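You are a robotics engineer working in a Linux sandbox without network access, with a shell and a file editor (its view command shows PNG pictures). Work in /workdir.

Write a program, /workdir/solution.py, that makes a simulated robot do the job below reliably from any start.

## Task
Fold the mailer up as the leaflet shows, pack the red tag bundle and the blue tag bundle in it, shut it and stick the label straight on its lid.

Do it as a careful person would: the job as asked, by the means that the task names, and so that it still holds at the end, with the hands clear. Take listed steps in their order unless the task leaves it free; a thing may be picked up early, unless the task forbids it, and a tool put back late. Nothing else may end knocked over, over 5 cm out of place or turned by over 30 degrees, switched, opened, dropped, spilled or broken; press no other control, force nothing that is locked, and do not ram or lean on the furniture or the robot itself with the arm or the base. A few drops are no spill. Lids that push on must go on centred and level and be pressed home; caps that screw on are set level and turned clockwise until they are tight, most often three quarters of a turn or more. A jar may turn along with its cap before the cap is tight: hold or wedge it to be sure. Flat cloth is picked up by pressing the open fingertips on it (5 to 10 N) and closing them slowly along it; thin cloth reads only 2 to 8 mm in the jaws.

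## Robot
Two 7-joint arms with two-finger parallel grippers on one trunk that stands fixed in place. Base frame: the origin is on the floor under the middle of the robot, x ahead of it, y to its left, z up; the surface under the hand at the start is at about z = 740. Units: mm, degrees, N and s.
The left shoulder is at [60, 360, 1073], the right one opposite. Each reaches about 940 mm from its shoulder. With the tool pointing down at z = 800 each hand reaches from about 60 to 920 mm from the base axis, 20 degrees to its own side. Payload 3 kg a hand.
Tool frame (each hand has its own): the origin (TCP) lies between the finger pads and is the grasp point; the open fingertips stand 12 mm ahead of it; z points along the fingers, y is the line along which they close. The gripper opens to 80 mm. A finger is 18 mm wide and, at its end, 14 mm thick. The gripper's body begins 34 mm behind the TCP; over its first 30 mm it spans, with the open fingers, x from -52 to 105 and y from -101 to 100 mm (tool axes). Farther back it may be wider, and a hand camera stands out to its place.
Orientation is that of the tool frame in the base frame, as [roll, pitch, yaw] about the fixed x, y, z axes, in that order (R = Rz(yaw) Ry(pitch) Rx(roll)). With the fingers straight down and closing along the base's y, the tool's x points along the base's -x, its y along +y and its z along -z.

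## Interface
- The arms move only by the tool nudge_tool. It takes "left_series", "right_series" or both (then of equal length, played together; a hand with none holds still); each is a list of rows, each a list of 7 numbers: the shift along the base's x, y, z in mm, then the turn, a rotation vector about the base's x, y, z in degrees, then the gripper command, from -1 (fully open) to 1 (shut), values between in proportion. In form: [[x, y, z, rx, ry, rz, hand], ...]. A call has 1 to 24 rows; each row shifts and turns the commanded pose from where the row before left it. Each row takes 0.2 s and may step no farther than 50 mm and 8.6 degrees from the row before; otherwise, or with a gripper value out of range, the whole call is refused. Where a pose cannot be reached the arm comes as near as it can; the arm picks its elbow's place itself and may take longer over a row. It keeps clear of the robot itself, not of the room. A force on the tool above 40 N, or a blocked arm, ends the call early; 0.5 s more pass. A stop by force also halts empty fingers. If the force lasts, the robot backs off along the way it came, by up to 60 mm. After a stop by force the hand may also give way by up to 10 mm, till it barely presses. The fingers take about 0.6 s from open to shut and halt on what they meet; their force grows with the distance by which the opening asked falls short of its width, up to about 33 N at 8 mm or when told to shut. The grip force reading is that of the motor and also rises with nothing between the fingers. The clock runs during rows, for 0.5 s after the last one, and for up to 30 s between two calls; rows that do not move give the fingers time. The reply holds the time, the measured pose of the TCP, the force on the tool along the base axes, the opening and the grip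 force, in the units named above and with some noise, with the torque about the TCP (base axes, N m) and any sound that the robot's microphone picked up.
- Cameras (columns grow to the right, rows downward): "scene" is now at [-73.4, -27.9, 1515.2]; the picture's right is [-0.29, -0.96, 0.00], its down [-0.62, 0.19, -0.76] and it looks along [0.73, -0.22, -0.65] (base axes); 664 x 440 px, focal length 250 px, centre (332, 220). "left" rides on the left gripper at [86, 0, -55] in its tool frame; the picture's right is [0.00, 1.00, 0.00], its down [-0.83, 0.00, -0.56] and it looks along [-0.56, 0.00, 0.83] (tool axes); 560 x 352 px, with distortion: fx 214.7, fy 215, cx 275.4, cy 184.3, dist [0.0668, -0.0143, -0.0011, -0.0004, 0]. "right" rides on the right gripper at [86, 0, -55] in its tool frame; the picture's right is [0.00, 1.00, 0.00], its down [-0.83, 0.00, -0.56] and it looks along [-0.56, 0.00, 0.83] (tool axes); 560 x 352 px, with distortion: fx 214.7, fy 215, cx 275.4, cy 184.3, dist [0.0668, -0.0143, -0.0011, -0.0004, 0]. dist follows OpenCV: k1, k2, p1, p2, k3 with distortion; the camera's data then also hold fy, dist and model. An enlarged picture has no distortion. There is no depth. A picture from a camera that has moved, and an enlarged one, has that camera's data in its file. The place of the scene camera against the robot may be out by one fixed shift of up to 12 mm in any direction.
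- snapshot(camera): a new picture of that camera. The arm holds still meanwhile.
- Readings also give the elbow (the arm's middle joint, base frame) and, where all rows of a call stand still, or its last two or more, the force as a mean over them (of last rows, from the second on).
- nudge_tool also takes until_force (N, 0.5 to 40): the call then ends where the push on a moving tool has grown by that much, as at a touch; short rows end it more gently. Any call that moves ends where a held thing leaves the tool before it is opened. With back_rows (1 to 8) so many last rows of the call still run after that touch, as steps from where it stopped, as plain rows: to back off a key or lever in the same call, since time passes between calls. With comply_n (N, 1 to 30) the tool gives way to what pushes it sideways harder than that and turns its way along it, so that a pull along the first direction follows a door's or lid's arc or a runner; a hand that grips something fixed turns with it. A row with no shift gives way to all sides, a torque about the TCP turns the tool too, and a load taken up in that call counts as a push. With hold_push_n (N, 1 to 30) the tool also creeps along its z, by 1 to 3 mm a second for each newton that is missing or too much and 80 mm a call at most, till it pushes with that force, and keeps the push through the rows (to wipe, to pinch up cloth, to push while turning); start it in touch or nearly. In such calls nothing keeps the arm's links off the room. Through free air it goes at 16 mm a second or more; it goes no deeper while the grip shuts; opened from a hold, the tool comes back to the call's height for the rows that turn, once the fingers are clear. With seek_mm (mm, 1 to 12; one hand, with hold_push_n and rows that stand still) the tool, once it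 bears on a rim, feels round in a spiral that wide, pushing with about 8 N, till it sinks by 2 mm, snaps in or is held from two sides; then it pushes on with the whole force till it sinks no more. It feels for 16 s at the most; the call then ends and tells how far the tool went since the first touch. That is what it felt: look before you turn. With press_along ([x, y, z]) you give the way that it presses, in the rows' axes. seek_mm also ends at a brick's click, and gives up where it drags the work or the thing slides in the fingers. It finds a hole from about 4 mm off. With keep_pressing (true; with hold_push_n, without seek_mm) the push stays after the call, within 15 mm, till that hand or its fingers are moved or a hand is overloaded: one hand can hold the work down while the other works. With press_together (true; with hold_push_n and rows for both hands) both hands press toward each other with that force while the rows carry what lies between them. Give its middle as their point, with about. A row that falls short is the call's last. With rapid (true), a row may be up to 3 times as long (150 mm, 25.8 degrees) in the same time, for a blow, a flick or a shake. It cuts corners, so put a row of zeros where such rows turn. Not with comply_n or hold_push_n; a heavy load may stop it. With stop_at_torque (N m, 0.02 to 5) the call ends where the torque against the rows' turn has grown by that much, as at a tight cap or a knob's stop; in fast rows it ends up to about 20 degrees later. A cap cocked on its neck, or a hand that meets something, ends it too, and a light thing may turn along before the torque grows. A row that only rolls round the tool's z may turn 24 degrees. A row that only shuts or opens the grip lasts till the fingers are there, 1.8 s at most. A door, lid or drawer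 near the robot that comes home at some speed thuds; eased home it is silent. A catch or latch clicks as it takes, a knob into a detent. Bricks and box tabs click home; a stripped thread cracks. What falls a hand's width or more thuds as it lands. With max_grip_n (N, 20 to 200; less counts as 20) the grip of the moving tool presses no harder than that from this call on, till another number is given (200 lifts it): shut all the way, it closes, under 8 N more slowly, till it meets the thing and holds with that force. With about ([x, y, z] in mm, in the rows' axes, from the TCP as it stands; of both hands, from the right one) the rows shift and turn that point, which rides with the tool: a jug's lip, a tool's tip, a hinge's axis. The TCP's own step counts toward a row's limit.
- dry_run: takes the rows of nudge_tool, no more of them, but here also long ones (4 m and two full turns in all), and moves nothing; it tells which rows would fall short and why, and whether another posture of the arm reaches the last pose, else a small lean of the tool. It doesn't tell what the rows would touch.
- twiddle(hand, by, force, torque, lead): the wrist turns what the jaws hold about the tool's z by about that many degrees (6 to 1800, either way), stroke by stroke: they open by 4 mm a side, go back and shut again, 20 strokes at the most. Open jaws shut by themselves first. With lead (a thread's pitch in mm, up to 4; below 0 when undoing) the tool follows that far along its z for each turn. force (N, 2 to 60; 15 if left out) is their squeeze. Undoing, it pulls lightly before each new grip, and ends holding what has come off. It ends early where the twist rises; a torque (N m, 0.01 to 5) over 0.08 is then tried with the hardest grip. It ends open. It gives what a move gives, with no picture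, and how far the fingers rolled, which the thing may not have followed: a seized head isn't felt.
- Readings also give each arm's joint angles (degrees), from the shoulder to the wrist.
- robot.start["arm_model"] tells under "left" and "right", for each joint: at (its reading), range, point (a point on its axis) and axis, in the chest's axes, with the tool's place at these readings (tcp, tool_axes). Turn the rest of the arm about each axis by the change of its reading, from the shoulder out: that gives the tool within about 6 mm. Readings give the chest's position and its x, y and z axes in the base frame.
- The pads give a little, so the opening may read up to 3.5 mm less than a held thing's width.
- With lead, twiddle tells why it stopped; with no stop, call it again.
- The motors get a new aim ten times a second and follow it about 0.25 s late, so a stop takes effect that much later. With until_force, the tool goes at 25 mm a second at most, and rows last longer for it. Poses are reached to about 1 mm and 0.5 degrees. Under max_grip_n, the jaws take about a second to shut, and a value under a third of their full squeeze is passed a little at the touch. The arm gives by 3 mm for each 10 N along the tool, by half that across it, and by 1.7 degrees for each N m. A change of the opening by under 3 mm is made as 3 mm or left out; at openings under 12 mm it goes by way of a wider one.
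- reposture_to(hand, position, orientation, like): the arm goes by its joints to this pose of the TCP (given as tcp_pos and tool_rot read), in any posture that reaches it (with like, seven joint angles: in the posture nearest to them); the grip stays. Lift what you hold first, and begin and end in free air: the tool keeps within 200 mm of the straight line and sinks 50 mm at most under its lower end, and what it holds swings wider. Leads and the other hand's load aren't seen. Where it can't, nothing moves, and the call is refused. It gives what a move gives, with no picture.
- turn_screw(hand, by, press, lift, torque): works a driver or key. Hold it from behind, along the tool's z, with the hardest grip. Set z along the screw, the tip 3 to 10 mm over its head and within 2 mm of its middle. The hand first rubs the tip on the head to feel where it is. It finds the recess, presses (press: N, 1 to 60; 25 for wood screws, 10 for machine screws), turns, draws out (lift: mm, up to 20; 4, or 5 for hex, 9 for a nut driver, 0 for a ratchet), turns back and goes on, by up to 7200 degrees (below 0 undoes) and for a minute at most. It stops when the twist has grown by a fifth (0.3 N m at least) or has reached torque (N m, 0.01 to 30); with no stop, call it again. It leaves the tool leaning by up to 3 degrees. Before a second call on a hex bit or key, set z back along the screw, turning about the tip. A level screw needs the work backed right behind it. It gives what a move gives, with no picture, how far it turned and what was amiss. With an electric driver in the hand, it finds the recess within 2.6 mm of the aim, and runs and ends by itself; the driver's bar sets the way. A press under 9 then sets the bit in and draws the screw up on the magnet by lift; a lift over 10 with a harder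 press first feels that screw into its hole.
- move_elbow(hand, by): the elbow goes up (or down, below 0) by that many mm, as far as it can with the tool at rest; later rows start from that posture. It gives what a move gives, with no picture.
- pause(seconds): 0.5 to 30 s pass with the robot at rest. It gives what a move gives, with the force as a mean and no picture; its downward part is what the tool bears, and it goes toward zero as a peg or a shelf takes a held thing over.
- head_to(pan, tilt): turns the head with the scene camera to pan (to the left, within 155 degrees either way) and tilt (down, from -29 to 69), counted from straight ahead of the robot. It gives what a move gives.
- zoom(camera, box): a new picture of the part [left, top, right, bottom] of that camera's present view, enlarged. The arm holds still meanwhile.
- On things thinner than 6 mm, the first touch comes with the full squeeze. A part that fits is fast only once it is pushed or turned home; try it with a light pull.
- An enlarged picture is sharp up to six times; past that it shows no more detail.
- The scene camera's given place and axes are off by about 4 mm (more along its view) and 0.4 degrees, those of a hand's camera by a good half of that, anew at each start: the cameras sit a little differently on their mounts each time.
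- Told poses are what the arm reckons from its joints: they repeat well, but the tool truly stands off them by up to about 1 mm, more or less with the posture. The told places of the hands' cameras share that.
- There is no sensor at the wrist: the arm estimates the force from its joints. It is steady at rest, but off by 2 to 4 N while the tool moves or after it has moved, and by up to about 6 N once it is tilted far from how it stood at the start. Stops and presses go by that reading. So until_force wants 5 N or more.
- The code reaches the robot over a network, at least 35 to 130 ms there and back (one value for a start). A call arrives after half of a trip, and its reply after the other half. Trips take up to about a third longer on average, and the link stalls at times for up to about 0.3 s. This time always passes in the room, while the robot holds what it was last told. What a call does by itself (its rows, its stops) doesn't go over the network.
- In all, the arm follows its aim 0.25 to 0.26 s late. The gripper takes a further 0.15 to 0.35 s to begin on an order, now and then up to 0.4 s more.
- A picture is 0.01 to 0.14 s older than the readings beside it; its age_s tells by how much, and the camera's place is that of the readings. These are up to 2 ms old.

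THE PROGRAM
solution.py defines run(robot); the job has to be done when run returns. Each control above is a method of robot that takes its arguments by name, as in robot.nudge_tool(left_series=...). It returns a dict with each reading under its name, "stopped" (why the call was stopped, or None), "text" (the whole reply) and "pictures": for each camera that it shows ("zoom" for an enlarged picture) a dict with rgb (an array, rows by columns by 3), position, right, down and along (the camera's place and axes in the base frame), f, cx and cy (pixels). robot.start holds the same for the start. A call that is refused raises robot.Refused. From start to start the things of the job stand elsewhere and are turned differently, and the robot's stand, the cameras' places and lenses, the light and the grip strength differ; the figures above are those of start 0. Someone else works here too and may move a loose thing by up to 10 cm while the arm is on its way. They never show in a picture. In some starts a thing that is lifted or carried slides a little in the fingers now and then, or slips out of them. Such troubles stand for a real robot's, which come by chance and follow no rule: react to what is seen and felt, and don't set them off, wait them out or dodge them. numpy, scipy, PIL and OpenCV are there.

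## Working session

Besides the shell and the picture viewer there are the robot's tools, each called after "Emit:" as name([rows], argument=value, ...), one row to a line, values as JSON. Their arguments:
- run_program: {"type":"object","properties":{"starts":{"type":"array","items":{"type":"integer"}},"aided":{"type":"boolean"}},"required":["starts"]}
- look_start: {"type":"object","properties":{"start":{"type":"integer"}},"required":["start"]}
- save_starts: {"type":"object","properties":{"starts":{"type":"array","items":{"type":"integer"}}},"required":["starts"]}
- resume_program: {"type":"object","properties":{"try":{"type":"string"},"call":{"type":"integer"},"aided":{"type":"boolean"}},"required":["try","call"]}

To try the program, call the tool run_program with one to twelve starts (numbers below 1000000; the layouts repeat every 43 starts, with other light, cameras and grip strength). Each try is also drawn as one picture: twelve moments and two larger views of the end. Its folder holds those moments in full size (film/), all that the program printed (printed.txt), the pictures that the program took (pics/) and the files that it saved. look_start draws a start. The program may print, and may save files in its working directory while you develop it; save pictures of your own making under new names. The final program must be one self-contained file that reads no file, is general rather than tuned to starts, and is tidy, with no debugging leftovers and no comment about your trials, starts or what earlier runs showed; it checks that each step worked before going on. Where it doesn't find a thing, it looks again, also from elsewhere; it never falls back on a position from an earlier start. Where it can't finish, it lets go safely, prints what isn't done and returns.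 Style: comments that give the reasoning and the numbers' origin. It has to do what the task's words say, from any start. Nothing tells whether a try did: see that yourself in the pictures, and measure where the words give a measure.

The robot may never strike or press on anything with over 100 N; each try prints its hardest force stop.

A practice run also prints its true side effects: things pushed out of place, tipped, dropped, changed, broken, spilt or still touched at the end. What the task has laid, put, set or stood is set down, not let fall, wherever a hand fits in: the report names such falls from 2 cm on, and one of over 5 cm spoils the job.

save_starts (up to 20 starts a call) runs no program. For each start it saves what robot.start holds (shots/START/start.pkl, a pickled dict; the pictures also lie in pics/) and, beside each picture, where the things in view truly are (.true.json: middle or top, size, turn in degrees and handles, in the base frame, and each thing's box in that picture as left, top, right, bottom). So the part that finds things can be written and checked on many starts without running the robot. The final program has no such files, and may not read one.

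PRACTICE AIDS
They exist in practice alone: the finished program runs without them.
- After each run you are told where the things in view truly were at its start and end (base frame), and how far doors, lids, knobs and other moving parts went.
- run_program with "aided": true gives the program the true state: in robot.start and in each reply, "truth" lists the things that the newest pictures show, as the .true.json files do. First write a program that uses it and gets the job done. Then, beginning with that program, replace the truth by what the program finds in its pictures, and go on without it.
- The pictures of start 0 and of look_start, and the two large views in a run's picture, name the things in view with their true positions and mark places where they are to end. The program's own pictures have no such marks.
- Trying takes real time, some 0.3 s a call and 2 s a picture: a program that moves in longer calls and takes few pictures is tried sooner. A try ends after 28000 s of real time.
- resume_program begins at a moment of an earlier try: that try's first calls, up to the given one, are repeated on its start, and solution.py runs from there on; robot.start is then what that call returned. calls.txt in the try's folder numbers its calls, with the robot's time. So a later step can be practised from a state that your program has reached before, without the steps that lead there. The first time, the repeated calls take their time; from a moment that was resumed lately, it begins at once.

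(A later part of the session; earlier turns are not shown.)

```bash
cd /workdir; cat src/e_job.py | sed -n 400,780p
```

```text
        """A flat card cannot be pinched off the table, so slide its front wall out over the edge."""
        # It sweeps a circle of 240 mm radius when it turns, so it is turned where the table is clear.
        clear = Frame(min(max(self.edge + 130, 470), self.leaflet - 255), 40, self.box.yaw)
        if abs(wrap(self.box.yaw + 90)) > 25:
            self.slide_blank(Frame(*clear(0, -40)[:2], clear.yaw), 40, 180)
            self.slide_blank(Frame(clear.x - 40, clear.y, -90), 60, 30)
        # 35 mm of overhang suits the finger. Nearer than 256 mm the hand would meet the robot's base plate,
        # and farther out than 380 mm the wrist has no room.
        self.slide_blank(Frame(np.clip(self.edge - 35, 256, 380) + 111, 94, -90), 7, 7)

    def hook_front(self):
        """Lift the front wall and pinch it; tells whether the blank was still in place for that."""
        arms, box = self.arms, self.box
        overhangs = box(0, -111)[0] < self.edge - 15
        ready = front_hook(box, -1, 15) if overhangs else front_rub(box, 0, 15).raised(8)
        hold = lambda z, y=88: Pose(box(-48, y, z), downward(box.way(0, -1), box.way(0, 1), 35), 80)
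        arms.swing_to('left', hold(200, 140), (-22, 56, 50, 105, -25, 72, 30))
        arms.swing_to('right', ready.raised(170), (15, 40, 40, 133, -105, 40, 52))
        arms.move(left=[hold(45)] * 2, right=[ready.raised(45)] * 2)
        if not self.unmoved(*HANDS):
            arms.move(**{hand: arms.aim[hand].raised(130) for hand in HANDS})
            return False
        arms.move(left=[hold(26)] * 2, right=[ready] * 2, step=20)
        arms.sync(*HANDS)
        # With the back wall held down, floor and front wall rise as one, till the jaws can close on them.
        arms.go('left', [hold(13)] * 2, step=6)
        if overhangs:
            arms.go('right', [front_hook(box, -1)] * 2, step=6)
            self.lift_front([front_hook(box, fold) for fold in steps(-1, 58, 3)])
        else:
            self.rub_front()
        arms.wait(3)
        arms.go('right', [front_pinch(self.box, 63, tip=tip) for tip in steps(56, 30, 5)])
        arms.go('left', [hold(40, 98), hold(200, 140)])
        self.rest('left')
        return True

    def lift_front(self, way):
        self.arms.go('right', way)
        self.arms.go('right', [front_pinch(self.box, 63, opening, tip=56) for opening in (20, 0, 0, 0, 0)])
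        self.pinches('right', 'front wall')

    def rub_front(self):
        """Where the table meets the robot's base plate, only the pad's friction can lift the edge.

        The edge creeps off the pad within a second, so the stroke starts quickly. Even one that
        loses the edge leaves it some 5 mm up, where the next finds more hold.
        """
        arms = self.arms
        for _ in range(6):
            arms.go('right', [front_rub(self.box, 0, 15).raised(z) for z in (30, 8, -1, -1)], step=20)
            self.box = Frame(*self.box(0, 3)[:2], self.box.yaw)     # pushed till it slides, the push is known
            arms.go('right', front_rub(self.box, 0).raised(-1), step=3)
            with contextlib.suppress(Trouble):
                return self.lift_front([front_rub(self.box, fold) for fold in (2, 7, 13, 19, *steps(22, 58, 3))])
            arms.go('right', [front_rub(self.box, fold, 20) for fold in (58, 30)])
        raise Trouble('the front wall does not come off the table')

    def get_hold(self):
        for _ in range(4):
            self.bring_to_edge()
            if self.calibrate() and self.hook_front():
                return
            self.seek_blank()
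        raise Trouble("the blank does not stay at the table's edge")

    def front_wall(self):
        """Crease the pinched front wall and take the blank by it to the first station."""
        arms, box = self.arms, self.box
        # Set the floor down on the table; the last 3 degrees slowly, as a pinched crease is stiff.
        box = Frame(max(box.x, self.edge + 110), box.y, box.yaw)
        arms.go('right', [front_pinch(box, 70, tip=tip) for tip in (30, *steps(30, 3, 5), *steps(3, 0, .75))], step=15)
        arms.go('right', [front_pinch(box, fold) for fold in (*steps(70, 126, 5), *steps(126, 80, 6))])
        self.box, self.folds = self.stations()[0], {'front': 80, 'back': 25, 'lid': 0, 'tuck': 0}
        # A low elbow would swing out to the room's wall on the way; 1305 mm is near the top of its circle.
        arms.call('move_elbow', hand='right', by=max(5, 1305 - arms.reply['right_elbow'][2]))
        arms.go('right', [front_pinch(box.toward(self.box, t), 80, height=1) for t in steps(0, 1, .08)], step=20)
        self.pinches('right', 'front wall')

    def take_lid(self):
        """The first fold has left the back wall and the lid some 25 degrees up: pinch the tuck flap there."""
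        arms = self.arms
        arms.swing_to('left', tuck_pinch(self.box, 'left', 24, back=60, lag=-15).raised(120), (10, 40, 0, 110, 60, 90, -60))
        arms.grip('left', 80)
        self.measure('left', back=8)
        at = lambda *rest, **options: tuck_pinch(self.box, 'left', 24, *rest, lag=-10, **options)
        arms.go('left', [at(80, back=60), at(80)])
        arms.grip('left', 0)
        self.pinches('left', 'tuck flap')

    def crease_front(self):
        """The hand cannot roll far enough with the wall pinched, so one fingertip lays it nearly flat."""
        arms, box = self.arms, self.box

        def push(fold, x=-20):
            u, h = -42 * cos(fold) - HALF_CARD * sin(fold), 42 * sin(fold) + HALF_CARD * (1 - cos(fold))
            return Section(box(x, -DEPTH), box.way(0, 1), box.way(1, 0)).pose(u, h, 0, 30, -15, TIP)

        arms.go('right', [front_pinch(box, 75)] + [front_pinch(box, 75, 30)] * 3 + [push(62, GRIP_X), push(62)])
        arms.go('right', [push(fold) for fold in (*steps(62, 125, 6), *steps(125, 152, 3))])
        for fold in (158, 164, 170):    # from 140 degrees on the ears bear on the side flaps and give slowly
            arms.go('right', [push(fold - 3), push(fold)])
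            arms.wait(2)
        arms.go('right', [push(fold) for fold in steps(170, 72, 7)] + [front_pinch(box, 86, 30)])
        arms.grip('right', 0)
        self.pinches('right', 'front wall')
        self.folds.update({'front': 87, 'right front ear': -30, 'left front ear': -30})

    def back_wall(self):
        """Raise the back wall by the tuck flap, on the way to the second station, and crease it there."""
        arms, start, goal = self.arms, self.box, self.stations()[1]
        arms.go('left', [tuck_pinch(start, 'left', fold, height=-1, lag=np.interp(fold, (24, 36), (-10, 0)))
                         for fold in steps(24, 55, 4)])
        way = [(Frame(*start.toward(goal, t * t).origin[:2], start.toward(goal, t).yaw), 55 + 35 * t)
               for t in steps(0, 1, .07)]
        arms.move(left=[tuck_pinch(box, 'left', fold) for box, fold in way],
                  right=[front_pinch(box, 86, height=1) for box, _ in way], step=20)
        self.pinches('left', 'tuck flap')
        arms.wait(2)
        # Ease the crease's spring off, or it would tip the box backward once the front is free.
        arms.go('left', [tuck_pinch(goal, 'left', 83, height=-1), tuck_pinch(goal, 'left', 76, height=-2, lag=-7)])
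        self.box, self.folds['back'] = goal, 76
        arms.go('right', [front_pinch(goal, 86)] + [front_pinch(goal, 86, 40)] * 3 + [front_pinch(goal, 86, 40).backed(45)])
        arms.go('right', [self.over_flap('right', 150)] * 2)
        self.measure('right', right_front_ear=20, left_front_ear=20)
        arms.settle('right', self.over_flap('right', 24))
        arms.go('right', [self.over_flap('right', 12)] * 2, step=4)
        x = -self.box.to_own(arms.pose('left').place)[0]
        at = lambda fold, opening=0: tuck_pinch(self.box, 'left', fold, opening, x=x,
                                                lag=np.interp(fold, (76, 90, 100, 149), (-7, 0, 0, 14)))
        arms.go('left', [at(fold) for fold in steps(76, 149, 5)])
        arms.wait(4)
        arms.go('left', [at(fold) for fold in steps(149, 90, 5)])
        self.renew_hold('left')
        self.folds['back'] = 90
        arms.go('right', self.over_flap('right', 30))

    def renew_hold(self, hand):
        """Loosen the pinch on the tuck flap, so that the box settles on the table, and take it afresh."""
        self.arms.go(hand, [self.arms.aim[hand].opened(30)] * 3 + [holder(self.box, hand, 30)])
        self.arms.go(hand, [holder(self.box, hand)] * 4 + [holder(self.box, hand, height=-1)])
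        self.pinches(hand, 'tuck flap')

    def over_flap(self, hand, height):
        """Over the end of that side's flat flap, looking at the box; at 12 mm the fingertips hold it down."""
        s = SIDE[hand]
        return Pose(self.box(180 * s, 0, height), downward(self.box.way(s, 0)), 56)

    def inspect_side(self, hand, **loose):
        self.arms.go(hand, [self.over_flap(hand, 150)] * 2)
        return self.measure(hand, **loose)

    def back_ear(self, hand):
        arms, box, s = self.arms, self.box, SIDE[hand]

        def push(fold):
            # The outer finger pushes the ear. The pitch keeps the hand off the lid and its wing, and from
            # -12 degrees on the plug on the hand's back passes in front of the wing.
            by = lambda folds, values: np.interp(fold, folds, values)
            opening = by((0, 20, 60, 90, 130), (80, 62, 72, 72, 28))
            return ear_pose(box, hand, 1, 88, fold, by((0, 90, 130), (42, 43, 42)), by((0, 20, 45), (24, 32, 36)), opening,
                            opening / 2 - by((90, 130), (HALF_CARD, 7)), 8, np.clip(fold, 0, 90),
                            by((0, 20, 45, 60, 90, 130), (34, 37, 27, 20, 19, 22)))

        outside = push(-12).shifted(box.way(60 * s, 0, 45))
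        arms.swing_to(hand, outside.raised(120), (-14, 42, 39, 91, 5, 63, -100))
        arms.go(hand, outside)
        arms.settle(hand, push(-12))
        arms.go(hand, [push(fold) for fold in steps(-12, 128, 6)])
        arms.wait(4)
        arms.go(hand, [push(fold) for fold in steps(128, 70, 10)] + [push(70).shifted(box.way(10 * s, -30, 90))])

    def front_ear(self, hand):
        arms, box = self.arms, self.box
        pinch = lambda fold, opening=0, height=38: ear_pose(box, hand, -1, 90, fold, 35, height, opening)
        arms.go(hand, [pinch(-15, 76, 120), pinch(-15, 76)])     # turned like this, the hand comes down clear of the wing
        arms.grip(hand, 0)
        self.pinches(hand, 'front ear')

        def sweep(fold, height=38):
            # Beyond square, the outer finger's front corner pushes on alone. An ear that stuck out over
            # the side flap would be lifted by it, and would tip the front wall outward.
            corner = ear_pose(box, hand, -1, 90, fold, np.interp(fold, (90, 120), (26, 38)), height, 24, 12 - HALF_CARD, yaw=90)
            return corner.shifted(box.way(0, 9 - HALF_CARD * cos(fold)))

        arms.go(hand, [pinch(fold) for fold in steps(-15, 90, 7)] + [pinch(90, 8), sweep(90), sweep(90)])
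        arms.go(hand, [sweep(fold) for fold in steps(90, 152, 6)])
        arms.wait(3)
        arms.go(hand, [sweep(fold) for fold in steps(152, 78, 8)] + [sweep(78, 110)])

    def ears(self, hand):
        """Turn that side's two ears in; the other hand holds the lid."""
        back, front = hand + ' back ear', hand + ' front ear'
        to_do = [(back, 0, self.back_ear), (front, -28, self.front_ear)]
        self.inspect_side(hand)
        for _ in range(2):
            for _, _, turn_in in to_do:
                turn_in(hand)
            self.folds.update({back: 75, front: 88})
            view = self.inspect_side(hand, **{back: 15, front: 15}).views[0]
            to_do = [(ear, was, turn_in) for ear, was, turn_in in to_do if not self.has_left(view, ear, was)]
            if not to_do:
                return
        raise Trouble(f'the {to_do[0][0]} does not stay turned in')

    def lift_flap(self, hand):
        """Get a finger under that side's flap, while the other hand tips the box, and crease it upward."""
        arms, box, s, other = self.arms, self.box, SIDE[hand], OTHER[hand]
        section = Section(box(WIDTH * s, 0), box.way(-s, 0), box.way(0, -1))
        # Rolled by 35 degrees, the lower finger reaches 24 mm in under an edge that is 30 mm up.
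        hook = lambda x: section.pose(WIDTH - x, 30, -35, 76, -38, TIP - 24)
        held = arms.aim[other]
        tipped = lambda deg: held.raised(.5).turned(box(-211 * s, 0), box.way(0, -s), deg)

        def lift(fold):
            opening = np.interp(fold, (25, 50), (76, 24))
            return section.arc(120, fold, -35, opening, -opening / 2, TIP - 24, pitch=np.interp(fold, (30, 70), (0, 10)))

        arms.swing_to(hand, hook(234).raised(170), (5, 40, 10, 110, -10, 50, -10))
        # 6 degrees would do, but a box that turns in the pinch by 4 takes its flap 20 mm away and 30 mm down.
        arms.move(**{hand: hook(234), other: tipped(10)})
        arms.go(hand, [hook(190)] * 2, step=10)
        arms.move(**{hand: [hook(190).shifted(box.way(1.5 * k * s, 0, 2.5 * k)) for k in range(1, 8)] + [lift(24)],
                     other: [tipped(deg) for deg in steps(10, 0, 1.5)] + [held]})
        arms.go(hand, [lift(fold) for fold in steps(24, 82, 4)])
        arms.wait(3)
        arms.go(hand, [lift(fold) for fold in steps(82, 42, 8)] + [lift(38).opened(50), lift(38).opened(50).backed(40)])

    def raise_side(self, hand):
        arms, outer, other = self.arms, hand + ' outer', OTHER[hand]
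        for _ in range(3):
            self.lift_flap(hand)
            self.pinches(other, 'tuck flap')
            self.folds[outer] = 42
            arms.go(hand, [self.over_flap(hand, 170).shifted(self.box.way(30 * SIDE[hand], 0))] * 2)
            view = self.measure(hand, **{outer: 15}).views[0]
            if np.linalg.norm(arms.pose(other).place - holder(self.box, other).place) > 6:     # it slid in the pinch
                self.renew_hold(other)
                self.measure(hand)
            if self.has_left(view, outer, 0):
                return
        raise Trouble(f'the {hand} side flap does not come up')

    def roll_side(self, hand):
        """Stand the flap up and roll its inner wall over the ears."""
        arms, box, s = self.arms, self.box, SIDE[hand]
        section = Section(box(WIDTH * s, -8), box.way(-s, 0), box.way(0, -1))
        back = 25 + FINGER      # the inner finger's back does the pushing

        def push(fold, out=0):
            # The jaws open only on the way up, which keeps the low side of the hand in from the feeder.
            u = -104 * cos(fold) - HALF_CARD * sin(fold) - np.interp(fold, (35, 75), (14, 0)) - out
            opening = np.interp(fold, (42, 70), (14, 50))
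            return section.pose(u, HALF_CARD + 104 * sin(fold), -30, opening, opening / 2 + FINGER, TIP, pitch=8)

        def over(fold):
            radius = np.interp(fold, (0, 90), (47, 58))
            return section.pose(radius * sin(fold) - HALF_CARD * cos(fold), RIM + radius * cos(fold) + HALF_CARD * sin(fold),
                                np.interp(fold, (0, 80), (-30, 0)), 50, back, TIP, pitch=np.interp(fold, (40, 90), (8, 4)))

        # The outer finger's face stands at u while the inner one sweeps the inner wall down.
        astride = lambda u, z, opening: section.pose(u, z, 0, opening, -opening / 2, TIP, pitch=4)
        arms.go(hand, push(38, 16).raised(70))
        arms.settle(hand, push(38, 16))
        arms.go(hand, [push(fold) for fold in steps(34, 90, 5)] + [over(fold) for fold in steps(0, 90, 7)])
        arms.go(hand, [astride(-5, 42, 50), astride(-3, 42, 50), astride(-3, 24, 50)], step=4)
        arms.go(hand, [astride(-2, 20, 38)] * 2 + [astride(-2, 18, 26)] * 3)
        if arms.opening(hand) > 30:
            raise Trouble(f'the {hand} inner wall does not go down')

    def lock_side(self, hand):
        """Press the inner wall's two tabs into the floor, with the jaws still astride the wall."""
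        arms, box = self.arms, self.box
        # Here z is the height of the palm, which meets the wall's top at 61 mm and presses with 20 N at 48.
        home = lambda z, opening: wall_grip(box, hand, opening, z - PALM)
        # The slots leave the tabs 1.4 mm of play, and under a load the tabs do not slide. So the jaws shut to
        # centre the wall, set the tabs over the slots with an opening near 10 mm, and only then does the palm press.
        # The jaws meet an opening to within a millimetre, hence the several tries.
        arms.heard = ''
        for opening in (10.2, 0, 10.8, 9.8, 11.4) * 2:
            arms.go(hand, [home(63, 0)] * 4 + [home(63, 15)] * 3 + [home(63, opening)] * 5)
            with contextlib.suppress(Trouble):      # tabs that stand on the floor stop the press
                arms.go(hand, [home(z, opening) for z in (60, 57, 55, 53, 51, 50, 50)]
                        + [home(z, 14) for z in (50, 50, 50, 49.5, 49, 48, 48)], until_force=35)
            arms.go(hand, [home(z, 14) for z in (58, 63)])
            if arms.heard.count('click') >= 2:
                break
        else:
            raise Trouble(f"the {hand} wall's tabs do not click into the floor")
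        arms.go(hand, [home(66, 24)] * 3 + [wall_grip(box, hand, 24)])
        self.folds.update({f'{hand} {name}': 90 for name in ('outer', 'top', 'inner', 'front ear', 'back ear')})

    def leave_tuck(self, hand):
        held = self.arms.aim[hand].opened(40)
        self.arms.go(hand, [held] * 3 + [held.backed(50), held.backed(50).shifted(self.box.way(150 * SIDE[hand], 0, 20))])

    def put_back(self, **loose):
        """Find the open box from above and, if it has been moved, put it where both arms can work on it."""
        for hand in HANDS:
            self.rest(hand)
        for _ in range(3):
            self.look_down('right', **loose)
            if self.box.gap(self.stations()[2]) < 30 or self.folds['lid'] > 10:     # a lowered lid bars the grip
                self.arms.go('right', self.over_flap('right', 290))
                return
            self.carry_box(self.stations()[2])
        raise Trouble('the box does not stay in its place')

    def take_tuck(self, hand):
        arms = self.arms
        for _ in range(3):
            # The flap is pinched where it stands, or the box would slide; pressed down, it can be drawn upright.
            lean = self.folds['back'] + self.folds['lid'] - 91.5
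            at = holder(self.box, hand, 60, 1).shifted(self.box.way(0, -(LID + 40) * sin(np.clip(lean, -5, 8))))
            arms.swing_to(hand, at.backed(50).shifted(self.box.way(60 * SIDE[hand], 0, 10)), AT_TUCK)
            arms.go(hand, [at.backed(50)] * 2)
            if self.box.gap(self.stations()[2]) < 30 and self.unmoved(hand):
                with contextlib.suppress(Trouble):
                    arms.go(hand, [at] + [at.opened(0)] * 5 + [at.opened(0).raised(-2)] * 2 + [holder(self.box, hand, height=-1)])
                    return self.pinches(hand, 'tuck flap')
            self.leave_tuck(hand)
            self.put_back()
        raise Trouble(f'the {hand} hand does not get hold of the tuck flap')

    def change_sides(self):
        """Take the box by its finished wall to the third station, where the hands swap their roles."""
        arms, start = self.arms, self.box
        arms.go('right', [wall_grip(start, 'right')] * 4)
        self.leave_tuck('left')
        self.box = self.stations()[2]
        arms.go('right', [wall_grip(start.toward(self.box, t), 'right') for t in steps(0, 1, .1)])
        arms.go('right', [wall_grip(self.box, 'right', 30)] * 3 + [wall_grip(self.box, 'right', 30, 90)])
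        self.inspect_side('right')
        self.take_tuck('right')

    def wing(self, hand, start=-15, lid=0):
        """Turn that side's wing in from the fold `start`, with the hand pointing at it from the side."""
        arms, box, s = self.arms, self.box, SIDE[hand]

        def push(fold, opening, radius=47):
            # The front finger's tip rolls on the wing's outer face: with its back up to 90 degrees, then its pad.
            across, radius = (opening / 2 + FINGER, radius) if fold <= 90 else (opening / 2, radius - FINGER)
            x = 77 + radius * cos(fold) + HALF_CARD * sin(fold) + 9 * sin(25)
            y = 52.5 - radius * sin(fold) + HALF_CARD * cos(fold)
            upright = Pose(box(s * x, y + across, 120), tool_axes(box.way(-s * cos(25), 0, -sin(25)), Z), opening)
            return upright.backed(TIP).turned(box(0, DEPTH, RIM), box.way(1, 0), lid)

        before = lambda fold: push(fold, np.interp(fold, (0, 70), (20, 48)), np.interp(fold, (-15, 0, 90), (45, 43, 47)))
        beyond = lambda fold: push(fold, np.interp(fold, (90, 125, 156), (48, 34, 16)))
        outside = before(start).shifted(box.way(45 * s, 0))
        arms.swing_to(hand, outside.raised(30), (5, 45, -10, 100, 80, 70, -20))
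        arms.go(hand, outside)
        arms.settle(hand, before(start))
        arms.go(hand, [*map(before, steps(start, 90, 8)), *map(beyond, steps(90, 156, 8))])
        arms.wait(2)
        arms.go(hand, [*map(beyond, steps(156, 91, 10))]
                + [beyond(91).shifted(box.way(x * s, 0, z)) for x, z in ((60, 0), (90, 190))])
        self.folds[hand + ' wing'] = 90

    def wings(self):
        self.arms.go('left', wall_grip(self.box, 'left', 24, 90))
        self.inspect_side('left')
        self.wing('left')
        self.leave_tuck('right')
        self.take_tuck('left')
        self.inspect_side('right')
        self.wing('right')
        self.leave_tuck('left')

    def set_wings(self):
        """A wing that sticks out would land on the side wall and keep the lid from shutting."""
        for _ in range(4):
            self.put_back(right_wing=15, left_wing=15, lid=10)
            hand = min(HANDS, key=lambda hand: self.folds[hand + ' wing'])
            if self.folds[hand + ' wing'] > 82 or self.folds['lid'] > 35:       # by then the wings are inside
                return
            self.wing(hand, self.folds[hand + ' wing'] - 20, self.folds['lid'])
        raise Trouble("the lid's wings do not stay turned in")
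```

```bash
cd /workdir; cat src/a_geometry.py src/b_card.py src/c_vision.py
```

```text
import contextlib
import math

import cv2
import numpy as np
from scipy import ndimage, optimize
from scipy.spatial.transform import Rotation

TABLE = 740.0       # height of the table top in the base frame
TOP_THICKNESS = 30.0
X, Y, Z = np.eye(3)


class Trouble(Exception):
    """A step did not work; the message says what was seen or felt."""


# ------------------------------------------------------------------ geometry

def cos(deg):
    return np.cos(np.radians(deg))


def sin(deg):
    return np.sin(np.radians(deg))


def wrap(deg, period=360):
    return (deg + period / 2) % period - period / 2


def heading(deg):
    return np.array([cos(deg), sin(deg), 0.0])


def turn(axis, deg):
    return Rotation.from_rotvec(np.asarray(axis) * np.radians(deg) / np.linalg.norm(axis)).as_matrix()


def steps(start, end, most):
    """Even steps of at most `most`, without the start and with the end."""
    return np.linspace(start, end, max(1, math.ceil(abs(end - start) / most - 1e-6)) + 1)[1:]


class Frame:
    """A place on the table. Calling it turns its own coordinates (z above the table) into base ones."""

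    def __init__(self, x, y, yaw):
        self.x, self.y, self.yaw = float(x), float(y), float(yaw)
        self.origin = np.array([x, y, TABLE])
        self.axes = np.array([heading(yaw), heading(yaw + 90), Z]).T

    def __call__(self, x, y, z=0.0):
        return self.origin + self.way(x, y, z)

    def way(self, x, y, z=0.0):
        return self.axes @ np.array([x, y, z], float)

    def to_base(self, points):
        return self.origin + points @ self.axes.T

    def to_own(self, points):
        return (points - self.origin) @ self.axes

    def toward(self, other, share):
        x, y, _ = self.origin + (other.origin - self.origin) * share
        return Frame(x, y, self.yaw + wrap(other.yaw - self.yaw) * share)

    def gap(self, other, radius=100):
        """How far a point that far from the middle moves, at most, between the two places."""
        return np.linalg.norm(other.origin - self.origin) + radius * abs(np.radians(wrap(other.yaw - self.yaw)))

    def __str__(self):
        return f'({self.x:.1f}, {self.y:.1f}) turned {wrap(self.yaw):.1f}'


# ------------------------------------------------------------------ the mailer's shape
# Own axes: origin in the middle of the floor panel, x to the right, y toward the lid.
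# All sizes are measured on top views of the flat blank.

HALF_CARD = 1.25    # half the card's thickness; creases lie this high above the table
DEPTH = 54.0        # from the middle to the front and back creases
WIDTH = 88.3        # from the middle to the side creases
WALL = 57.0         # height of the walls
LID = 104.6         # from the lid's crease to the tuck flap's
RIM = WALL + HALF_CARD


def oblong(x0, x1, y0, y1):
    return [(x0, y0), (x1, y0), (x1, y1), (x0, y1)]


def list_panels():
    """name: (parent, a point on the crease, the axis it folds up about, outline in the flat blank)."""
    ear = [(85, 57.5), (131.5, 57.5), (135.5, 61), (135.5, 94), (111, 108), (85, 109.5)]
    wing = [(77, 114), (88, 115.5), (100, 124), (111, 138), (125.5, 158), (125.5, 192.5), (77, 210)]
    tuck = [(-72.5, 215.6), (72.5, 215.6), (72.5, 252), (58, 267), (-58, 267), (-72.5, 252)]
    panels = {'floor': (None, (0, 0), X, oblong(-WIDTH, WIDTH, -DEPTH, DEPTH)),
              'front': ('floor', (0, -DEPTH), -X, oblong(-85, 85, -111, -DEPTH)),
              'back': ('floor', (0, DEPTH), X, oblong(-85, 85, DEPTH, 111)),
              'lid': ('back', (0, 111), X, oblong(-77.5, 77.5, 111, 215.6)),
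              'tuck': ('lid', (0, 215.6), X, tuck)}
    for side, s in (('right', 1), ('left', -1)):
        for name, parent, x, outline in (
                ('front ear', 'front', 85, [(x, -y) for x, y in ear]),
                ('back ear', 'back', 85, ear),
                ('wing', 'lid', 77, wing),
                ('outer', 'floor', WIDTH, oblong(WIDTH, 145.3, -55.7, 55.7)),
                ('top', side + ' outer', 145.3, oblong(145.3, 152, -52, 52)),
                ('inner', side + ' top', 152, [(152, -52), (209, -49), (209, 49), (152, 52)])):
            panels[f'{side} {name}'] = (parent, (s * x, 0), -s * Y, [(s * u, v) for u, v in outline])
    return panels


PANELS = list_panels()


def panel_poses(folds):
    """One 4 x 4 matrix for each panel, from the flat blank to the mailer folded by these angles."""
    poses = {None: np.eye(4)}
    for name, (parent, point, axis, _) in PANELS.items():
        poses[name] = poses[parent]
        if folds.get(name):
            crease, fold = np.array([*point, HALF_CARD]), np.eye(4)
            fold[:3, :3] = turn(axis, folds[name])
            fold[:3, 3] = crease - fold[:3, :3] @ crease
            poses[name] = poses[parent] @ fold
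    return np.array([poses[name] for name in PANELS])


class Shape:
    """Flat faces and points along their borders, each riding on one part (a panel) of a thing."""

    def __init__(self, outlines, heights, poses):
        self.poses, self.faces = poses, []
        border, inside = [], []
        for part, outline in enumerate(np.array(o, float) for o in outlines):
            for z in heights:
                self.faces.append((part, np.c_[outline, np.full(len(outline), z)]))
                for a, b in zip(outline, np.roll(outline, -1, 0)):
                    count = max(1, int(np.linalg.norm(b - a) / 5))
                    along = (b - a) / np.linalg.norm(b - a)
                    border += [(part, *(a + (b - a) * (k + .5) / count), z, *along, 0) for k in range(count)]
            low, high = outline.min(0) + 5, outline.max(0) - 5
            inside += [(part, x, y, max(heights))
                       for x in np.linspace(low[0], high[0], int((high - low)[0] / 20) + 2)
                       for y in np.linspace(low[1], high[1], int((high - low)[1] / 20) + 2)
                       if cv2.pointPolygonTest(outline.astype(np.float32), (x, y), True) > 3]
        self.border, self.inside = np.array(border), np.array(inside)

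    def place(self, rows, frame, folds):
        """Base coordinates of rows of (part, x, y, z)."""
        poses = self.poses(folds)[rows[:, 0].astype(int)]
        return frame.to_base(np.einsum('nij,nj->ni', poses[:, :3, :3], rows[:, 1:4]) + poses[:, :3, 3])

    def polygons(self, frame, folds):
        poses = self.poses(folds)
        return [frame.to_base(face @ poses[part, :3, :3].T + poses[part, :3, 3]) for part, face in self.faces]


MAILER = Shape([panel[3] for panel in PANELS.values()], (0, 2 * HALF_CARD), panel_poses)


def level_pose(folds):
    """Pose of a level face at the height folds['z']."""
    pose = np.eye(4)
    pose[2, 3] = folds['z']
    return pose[None]


BUNDLE = Shape([oblong(-46, 46, -19.5, 19.5)], (0,), level_pose)    # the top tag
LABEL = Shape([oblong(-30, 30, -42.5, 42.5)], (0,), level_pose)     # its text reads upright from -y
BUNDLE_HEIGHT = 17.0
FEEDER_HEIGHT = 75.0


# ------------------------------------------------------------------ seeing

class View:
    """A picture, its camera and what its colours say."""

    def __init__(self, data, mount=np.zeros(6)):
        self.data, self.mount = data, mount
        self.height, self.width = data['rgb'].shape[:2]
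        self.rgb = cv2.GaussianBlur(data['rgb'].astype(np.float32), (0, 0), .7)
        r, g, b = np.moveaxis(self.rgb + 6, 2, 0)      # the 6 quiets the grain in dark places
        # Log ratios to green do not change with the light's strength. Typical (red, blue): table (-0.33, -0.27),
        # card (0.2, -0.33), red tags (1.1, 0.1), blue tags (-0.4, 0.42), paper (0.02, -0.03).
        red, blue = np.log(r / g), np.log(b / g)
        self.value = self.rgb.max(2)
        neutral = lambda: (abs(red - .04) < .18) & (abs(blue) < .15) & (self.value > 85)
        self.paper = neutral()
        green = (red < -.12) & (blue < 0) & (self.value > 30)
        if green.mean() > .02:      # the well-lit part of the table tells the camera's colour cast
            green &= g >= np.median(g[green])
            red, blue = red - np.median(red[green]) - .33, blue - np.median(blue[green]) - .27
        self.table = (red < -.09) & (blue < -.07) & (blue > -.57) & (self.value > 15)
        self.green = self.table & (red + blue < -.3)      # the room's walls are a paler green
        self.card = (red > .02) & (red < .7) & (blue < -.16) & (self.value > 25)
        self.red = (red > .55) & (blue > -.2)
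        self.blue = (blue > .24) & (red < -.05) & (self.value > 45)
        self.paper |= neutral()     # with or without the cast, as a table without its sheen overstates that
        self.warmth = r - g
        # In a hand's picture the fingers, which mirror the table's green, reach up to row 241.
        self.clear = np.ones_like(self.table)
        self.clear[238:] = data.get('dist') is None

    def camera(self, mount=None):
        """Place and axes of the camera, set right by `mount`: a shift and a turn (degrees) in its own axes."""
        mount = self.mount if mount is None else mount
        axes = np.array([self.data[k] for k in ('right', 'down', 'along')], float)
        return (self.data['position'] + mount[:3] @ axes,
                Rotation.from_rotvec(np.radians(mount[3:])).as_matrix() @ axes)

    def carried(self, old, new):
        """The same picture, with the camera and all that it sees carried along from one pose to another."""
        rotation = new.axes @ old.axes.T
        axes = {k: rotation @ self.data[k] for k in ('right', 'down', 'along')}
        return View({**self.data, **axes, 'position': new.place + rotation @ (self.data['position'] - old.place)}, self.mount)

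    def project(self, points, mount=None):
        """Pixels of base points; those behind or far beside the camera land well outside the picture."""
        place, axes = self.camera(mount)
        x, y, z = np.moveaxis((points - place) @ axes.T, -1, 0)
        x, y = x / np.maximum(z, 1), y / np.maximum(z, 1)
        if self.data.get('dist') is not None:
            k1, k2, p1, p2, k3 = self.data['dist']
            r2 = np.minimum(x * x + y * y, 3)
            scale = 1 + r2 * (k1 + r2 * (k2 + r2 * k3))
            cx, cy = np.clip(x, -2, 2), np.clip(y, -2, 2)
            x, y = (x * scale + 2 * p1 * cx * cy + p2 * (r2 + 2 * cx * cx),
                    y * scale + 2 * p2 * cx * cy + p1 * (r2 + 2 * cy * cy))
        f = self.data['f']
        return np.stack([self.data['cx'] + f * x, self.data['cy'] + self.data.get('fy', f) * y], -1)

    @staticmethod
    def sample(image, pixels):
        return ndimage.map_coordinates(image.astype(np.float32), [pixels[..., 1], pixels[..., 0]], order=1)

    def cover(self, polygons):
        """The pixels that these faces cover."""
        mask = np.zeros((self.height, self.width), np.uint8)
        for polygon in polygons:
            rim = np.concatenate([np.linspace(a, b, 4, endpoint=False) for a, b in zip(polygon, np.roll(polygon, -1, 0))])
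            cv2.fillPoly(mask, [np.round(np.clip(self.project(rim), -2e4, 2e4) * 16).astype(np.int32)], 1, shift=4)
        return mask

    def from_above(self, image, z=0.0):
        """The image as it lies on the level z above the table, on the grid MAP."""
        return self.sample(image, self.project(MAP + Z * z))


CELL = 3.0          # mm; about one pixel of the scene camera on the table
MAP = np.stack([*np.meshgrid(np.arange(150, 1100, CELL), np.arange(-750, 700, CELL), indexing='ij')], -1)
MAP = np.dstack([MAP, np.full(MAP.shape[:2], TABLE)])


def search(view, score, shape, folds, guess, reach, swing):
    """The place within `reach` mm and `swing` degrees of the guess where the shape covers most of `score`."""
    points = shape.place(shape.inside, Frame(0, 0, 0), folds) - Z * TABLE
    while reach > 3:
        shifts = np.linspace(-reach, reach, 2 * int(np.clip(reach / 22, 4, 20)) + 1)
        shifts = np.array([(guess.x + x, guess.y + y, TABLE) for x in shifts for y in shifts])
        turns = np.linspace(-swing, swing, 2 * int(np.clip(swing / 10, 3, 18)) + 1)
        means = np.array([view.sample(score, view.project(
            shifts[:, None] + points @ Frame(0, 0, guess.yaw + a).axes.T)).mean(1) for a in turns])
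        # Near-equal places are averaged, because the points keep off the border and so leave some play.
        a, k = np.unravel_index(means.argmax(), means.shape)
        close = np.argwhere(means >= means.max() - .002)
        close = close[(abs(close[:, 0] - a) <= 2) & (np.linalg.norm(shifts[close[:, 1]] - shifts[k], axis=1) < 25)]
        guess = Frame(*shifts[close[:, 1], :2].mean(0), guess.yaw + turns[close[:, 0]].mean())
        reach, swing = 1.2 * (shifts[1, 1] - shifts[0, 1]), 1.2 * (turns[1] - turns[0])
    return guess, means.max()


def match_border(view, shape, frame, folds, colours, reach):
    """Pair the shape's outline in the picture with steps from the thing's colour to its ground's.

    Gives the border rows that found a step within `reach` pixels, the step's pixel and the way across it.
    """
    thing, ground, contrast = colours(view)
    rows = shape.border
    pixels = view.project(shape.place(rows, frame, folds))
    along = view.project(shape.place(np.c_[rows[:, 0], rows[:, 1:4] + rows[:, 4:]], frame, folds)) - pixels
    across = along[:, ::-1] * (1, -1) / np.maximum(np.linalg.norm(along, axis=1), 1e-6)[:, None]
    cover = view.cover(shape.polygons(frame, folds))
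    ahead, behind = view.sample(cover, pixels + 1.6 * across), view.sample(cover, pixels - 1.6 * across)
    across *= np.sign(behind - ahead)[:, None]
    keep = (abs(ahead - behind) > .6) & (abs(pixels - (view.width / 2, view.height / 2)) <
                                         (view.width / 2 - 6, view.height / 2 - 6)).all(1)
    rows, pixels, across = rows[keep], pixels[keep], across[keep]
    offsets = np.arange(-reach - 5, reach + 5.1, .5)
    line = pixels[:, None] + offsets[:, None] * across[:, None]
    thing, ground, contrast = (view.sample(image, line) for image in (thing, ground, contrast))
    # At each offset: the thing 2 to 5 pixels inward, its ground as far outward, and the level midway between.
    count = len(offsets) - 20
    inward = lambda a: np.mean([a[:, k:k + count] for k in range(0, 7, 2)], 0)
    outward = lambda a: np.mean([a[:, k:k + count] for k in range(14, 21, 2)], 0)
    level = contrast[:, 10:-10] - (inward(contrast) + outward(contrast)) / 2
    good = (inward(thing) > .6) & (outward(ground) > .6)
    crossing = good[:, :-1] & (level[:, :-1] > 0) & (level[:, 1:] <= 0)
    offsets = offsets[10:-11] + .5 * level[:, :-1] / np.maximum(level[:, :-1] - level[:, 1:], 1e-6)
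    nearest = np.where(crossing, abs(offsets), np.inf).argmin(1)
    offsets, found = offsets[np.arange(len(rows)), nearest], crossing.any(1)
    return rows[found], (pixels + offsets[:, None] * across)[found], across[found]


def card_on_table(view):
    return view.card, view.table, view.warmth


class Fit:
    """A shape laid on its outline in some views.

    `loose` gives, for each fold to be measured along with the place, how many degrees its guess may be off.
    With `mounts` (one camera name for each view) those cameras' mounting errors are solved for too.
    """

    def __init__(self, views, shape, frame, folds=None, loose=None, colours=card_on_table,
                 reaches=(12, 6, 3, 2), mounts=()):
        folds, loose, names = folds or {}, loose or {}, sorted(set(mounts))
        start = np.array([frame.x, frame.y, frame.yaw, *(folds[k] for k in loose), *np.zeros(6 * len(names))])
        # A hand camera is said to be off by about 2 mm and 0.25 degrees.
        spread = np.array([30, 30, 15, *loose.values(), *[2, 2, 3, .25, .25, .25] * len(names)])

        def unpack(state):
            self.frame = Frame(*state[:3])
            self.folds = {**folds, **dict(zip(loose, state[3:]))}
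            self.mounts = dict(zip(names, state[3 + len(loose):].reshape(-1, 6)))
            for view, name in zip(views, mounts):
                view.mount = self.mounts[name]

        def misses(state):
            unpack(state)
            return np.concatenate([
                ((view.project(shape.place(rows, self.frame, self.folds)) - pixels) * across).sum(1)
                for view, (rows, pixels, across) in zip(views, pairs)])

        state = start
        for reach in reaches:
            unpack(state)
            pairs = [match_border(view, shape, self.frame, self.folds, colours, reach) for view in views]
            # Neighbouring points err alike, so each counts for less than its half pixel of scatter suggests.
            state = optimize.least_squares(
                lambda s: np.r_[misses(s) / 2, (s - start) / spread], state,
                loss='soft_l1', f_scale=reach / 8, x_scale=spread, max_nfev=12).x
        self.views, self.support = views, int((abs(misses(state)) < 1.2).sum())
        # The share of the thing's surface where the ground shows instead: near zero if the fit is right.
        # Faces that are seen within 10 degrees of edge-on tell nothing.
        inside = shape.place(shape.inside, self.frame, self.folds)
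        normals = shape.place(shape.inside + (0, 0, 0, 1), self.frame, self.folds) - inside

        def bare(view):
            rays = inside - view.camera()[0]
            facing = abs((rays * normals).sum(1)) > sin(10) * np.linalg.norm(rays, axis=1)
            return (view.sample(colours(view)[1] & view.clear, view.project(inside)) * facing).mean()

        self.bare = max(map(bare, views))

    def merit(self):
        return self.support * (1 - 5 * self.bare)


def patches(mask):
    """(frame, length, width) of each patch of a mask on the grid MAP; the frame's x runs along the length."""
    mask = cv2.morphologyEx(mask.astype(np.uint8), cv2.MORPH_CLOSE, np.ones((5, 5), np.uint8))   # closes over print
    mask = cv2.morphologyEx(mask, cv2.MORPH_OPEN, cv2.getStructuringElement(cv2.MORPH_ELLIPSE, (7, 7)))  # drops glints
    labels, count = ndimage.label(mask)
    for k in range(1, count + 1):
        (x, y), (a, b), yaw = cv2.minAreaRect(MAP[labels == k][:, :2].astype(np.float32))
        yield Frame(x, y, yaw + 90 * (b > a)), max(a, b) + CELL, min(a, b) + CELL


def see_edge(view):
    """x of the table's front edge, which runs square to the robot; None if too little of it shows."""
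    green = view.from_above(view.green) > .5
    other = (view.from_above(np.ones_like(view.green)) > .5) & ~green
    # Every place votes that has 24 mm of green beyond it and as much of something else before it.
    begins = np.all([np.roll(green, -k, 0) & np.roll(other, k + 1, 0) for k in range(8)], 0)
    votes = (begins & (abs(MAP[..., 1]) < 550))[8:-8].sum(1)
    x = MAP[8:-8, 0, 0] - CELL / 2
    peak = np.convolve(votes, np.ones(5), 'same').argmax()
    near = abs(x - x[peak]) < 7
    if votes[near].sum() < 80:
        return None
    # From in front, the green begins at the foot of the top's front face.
    x, place = np.average(x[near], weights=votes[near]), view.camera()[0]
    return x + max(x - place[0], 0) * TOP_THICKNESS / (place[2] - TABLE)


def see_leaflet(view, edge):
    """x of the nearest point of the leaflet, the one white patch much larger than the label; or infinity."""
    before_robot = (MAP[..., 0] > edge + 100) & (abs(MAP[..., 1]) < 320)
    labels, count = ndimage.label(ndimage.binary_opening((view.from_above(view.paper) > .5) & before_robot, np.ones((3, 3))))
    return min([np.inf, *(MAP[labels == k][:, 0].min() for k in range(1, count + 1)
                          if (labels == k).sum() * CELL ** 2 > 12000)])


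def see_bundles(view, colour, edge):
    """Frames of the patches on the table that have a bundle's colour and size, the likeliest first."""
    found = [(abs(length - 92) + abs(width - 39), frame) for frame, length, width
             in patches(view.from_above(getattr(view, colour), BUNDLE_HEIGHT) > .5)
             if 60 < length < 112 and 25 < width < 56 and frame.x > edge - 20]
    return [fit_bundle(view, colour, frame).frame for _, frame in sorted(found, key=lambda f: f[0])]


def fit_bundle(view, colour, frame):
    mask = getattr(view, colour)
    channel = view.rgb[..., 0 if colour == 'red' else 2]
    return Fit([view], BUNDLE, frame, {'z': BUNDLE_HEIGHT}, None,
               lambda v: (mask, ~mask, channel - v.rgb[..., 1]), (12, 6, 3))


def see_packed(view, colour, box):
    """Where from left to right that colour lies in the box; None unless it covers a third of a bundle's top."""
    grid = np.array([(x, y, BUNDLE_HEIGHT) for x in np.arange(-78, 79, CELL) for y in np.arange(-51, 52, CELL)])
    shows = view.sample(getattr(view, colour), view.project(box.to_base(grid))) > .5
    return grid[shows, 0].mean() if shows.sum() * CELL ** 2 > 1200 else None


def fit_label(view, frame, z):
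    return Fit([view], LABEL, frame, {'z': z}, None,
               lambda v: (v.paper, ~v.paper, v.rgb.min(2)), (12, 8, 4, 2))


def see_label(view, edge):
    """Frame of the label, with its free end toward -y; or None. It is the white oblong on a near-black block."""
    value, paper, other = (view.from_above(image, FEEDER_HEIGHT) for image in (view.value, view.paper, ~view.green))
    paper = cv2.morphologyEx(paper, cv2.MORPH_CLOSE, np.ones((5, 5), np.uint8))     # closes over print
    paper *= (MAP[..., 0] > edge) & (MAP[..., 1] < 0)       # on the table, and on the right hand's side
    around = MAP[:71, :71] - MAP[35, 35]
    mean = lambda image, part: cv2.filter2D(image.astype(np.float32), -1, part / part.sum())
    best, most = None, .57      # the label scores about 0.7, other white things beside dark ones up to 0.5
    for yaw in range(-150, -29, 4):     # the feeder faces whoever works here
        x, y, _ = np.moveaxis(around @ Frame(0, 0, yaw).axes, -1, 0)
        face = (abs(x) < 28) & (abs(y) < 40)
        # The block's top shows beside the label's fixed half and beyond that end.
        parts = [(abs(x - 43) < 10) & (abs(y - 42) < 42), (abs(x + 43) < 10) & (abs(y - 42) < 42),
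                 (abs(x) < 53) & (abs(y - 66) < 19)]
        light = mean(value, face) + 1
        score = mean(paper, face) * np.min([mean(other, part) * (1 - mean(value, part) / light) for part in parts], 0)
        if score.max() > most:
            best, most = Frame(*MAP.reshape(-1, 3)[score.argmax(), :2], yaw), score.max()
    return best and fit_label(view, best, FEEDER_HEIGHT).frame


def see_blank(view, edge):
    """Fit of the flat blank, wherever it lies on the table; or None."""
    # The floor is as brown as the card, so what lies before the edge counts neither for nor against a place.
    rim = [(edge, y) for y in np.linspace(-900, 900, 25)] + [(1500, 900), (1500, -900)]
    top = view.cover([np.array([(x, y, TABLE) for x, y in rim])])
    score = view.card * top - view.table.astype(float)
    frame, share = search(view, score, MAILER, {}, Frame(edge + 190, -50, 0), 380, 180)
    fit = Fit([view], MAILER, frame)
    return fit if share > .4 and fit.support > 120 and fit.bare < .04 else None
```

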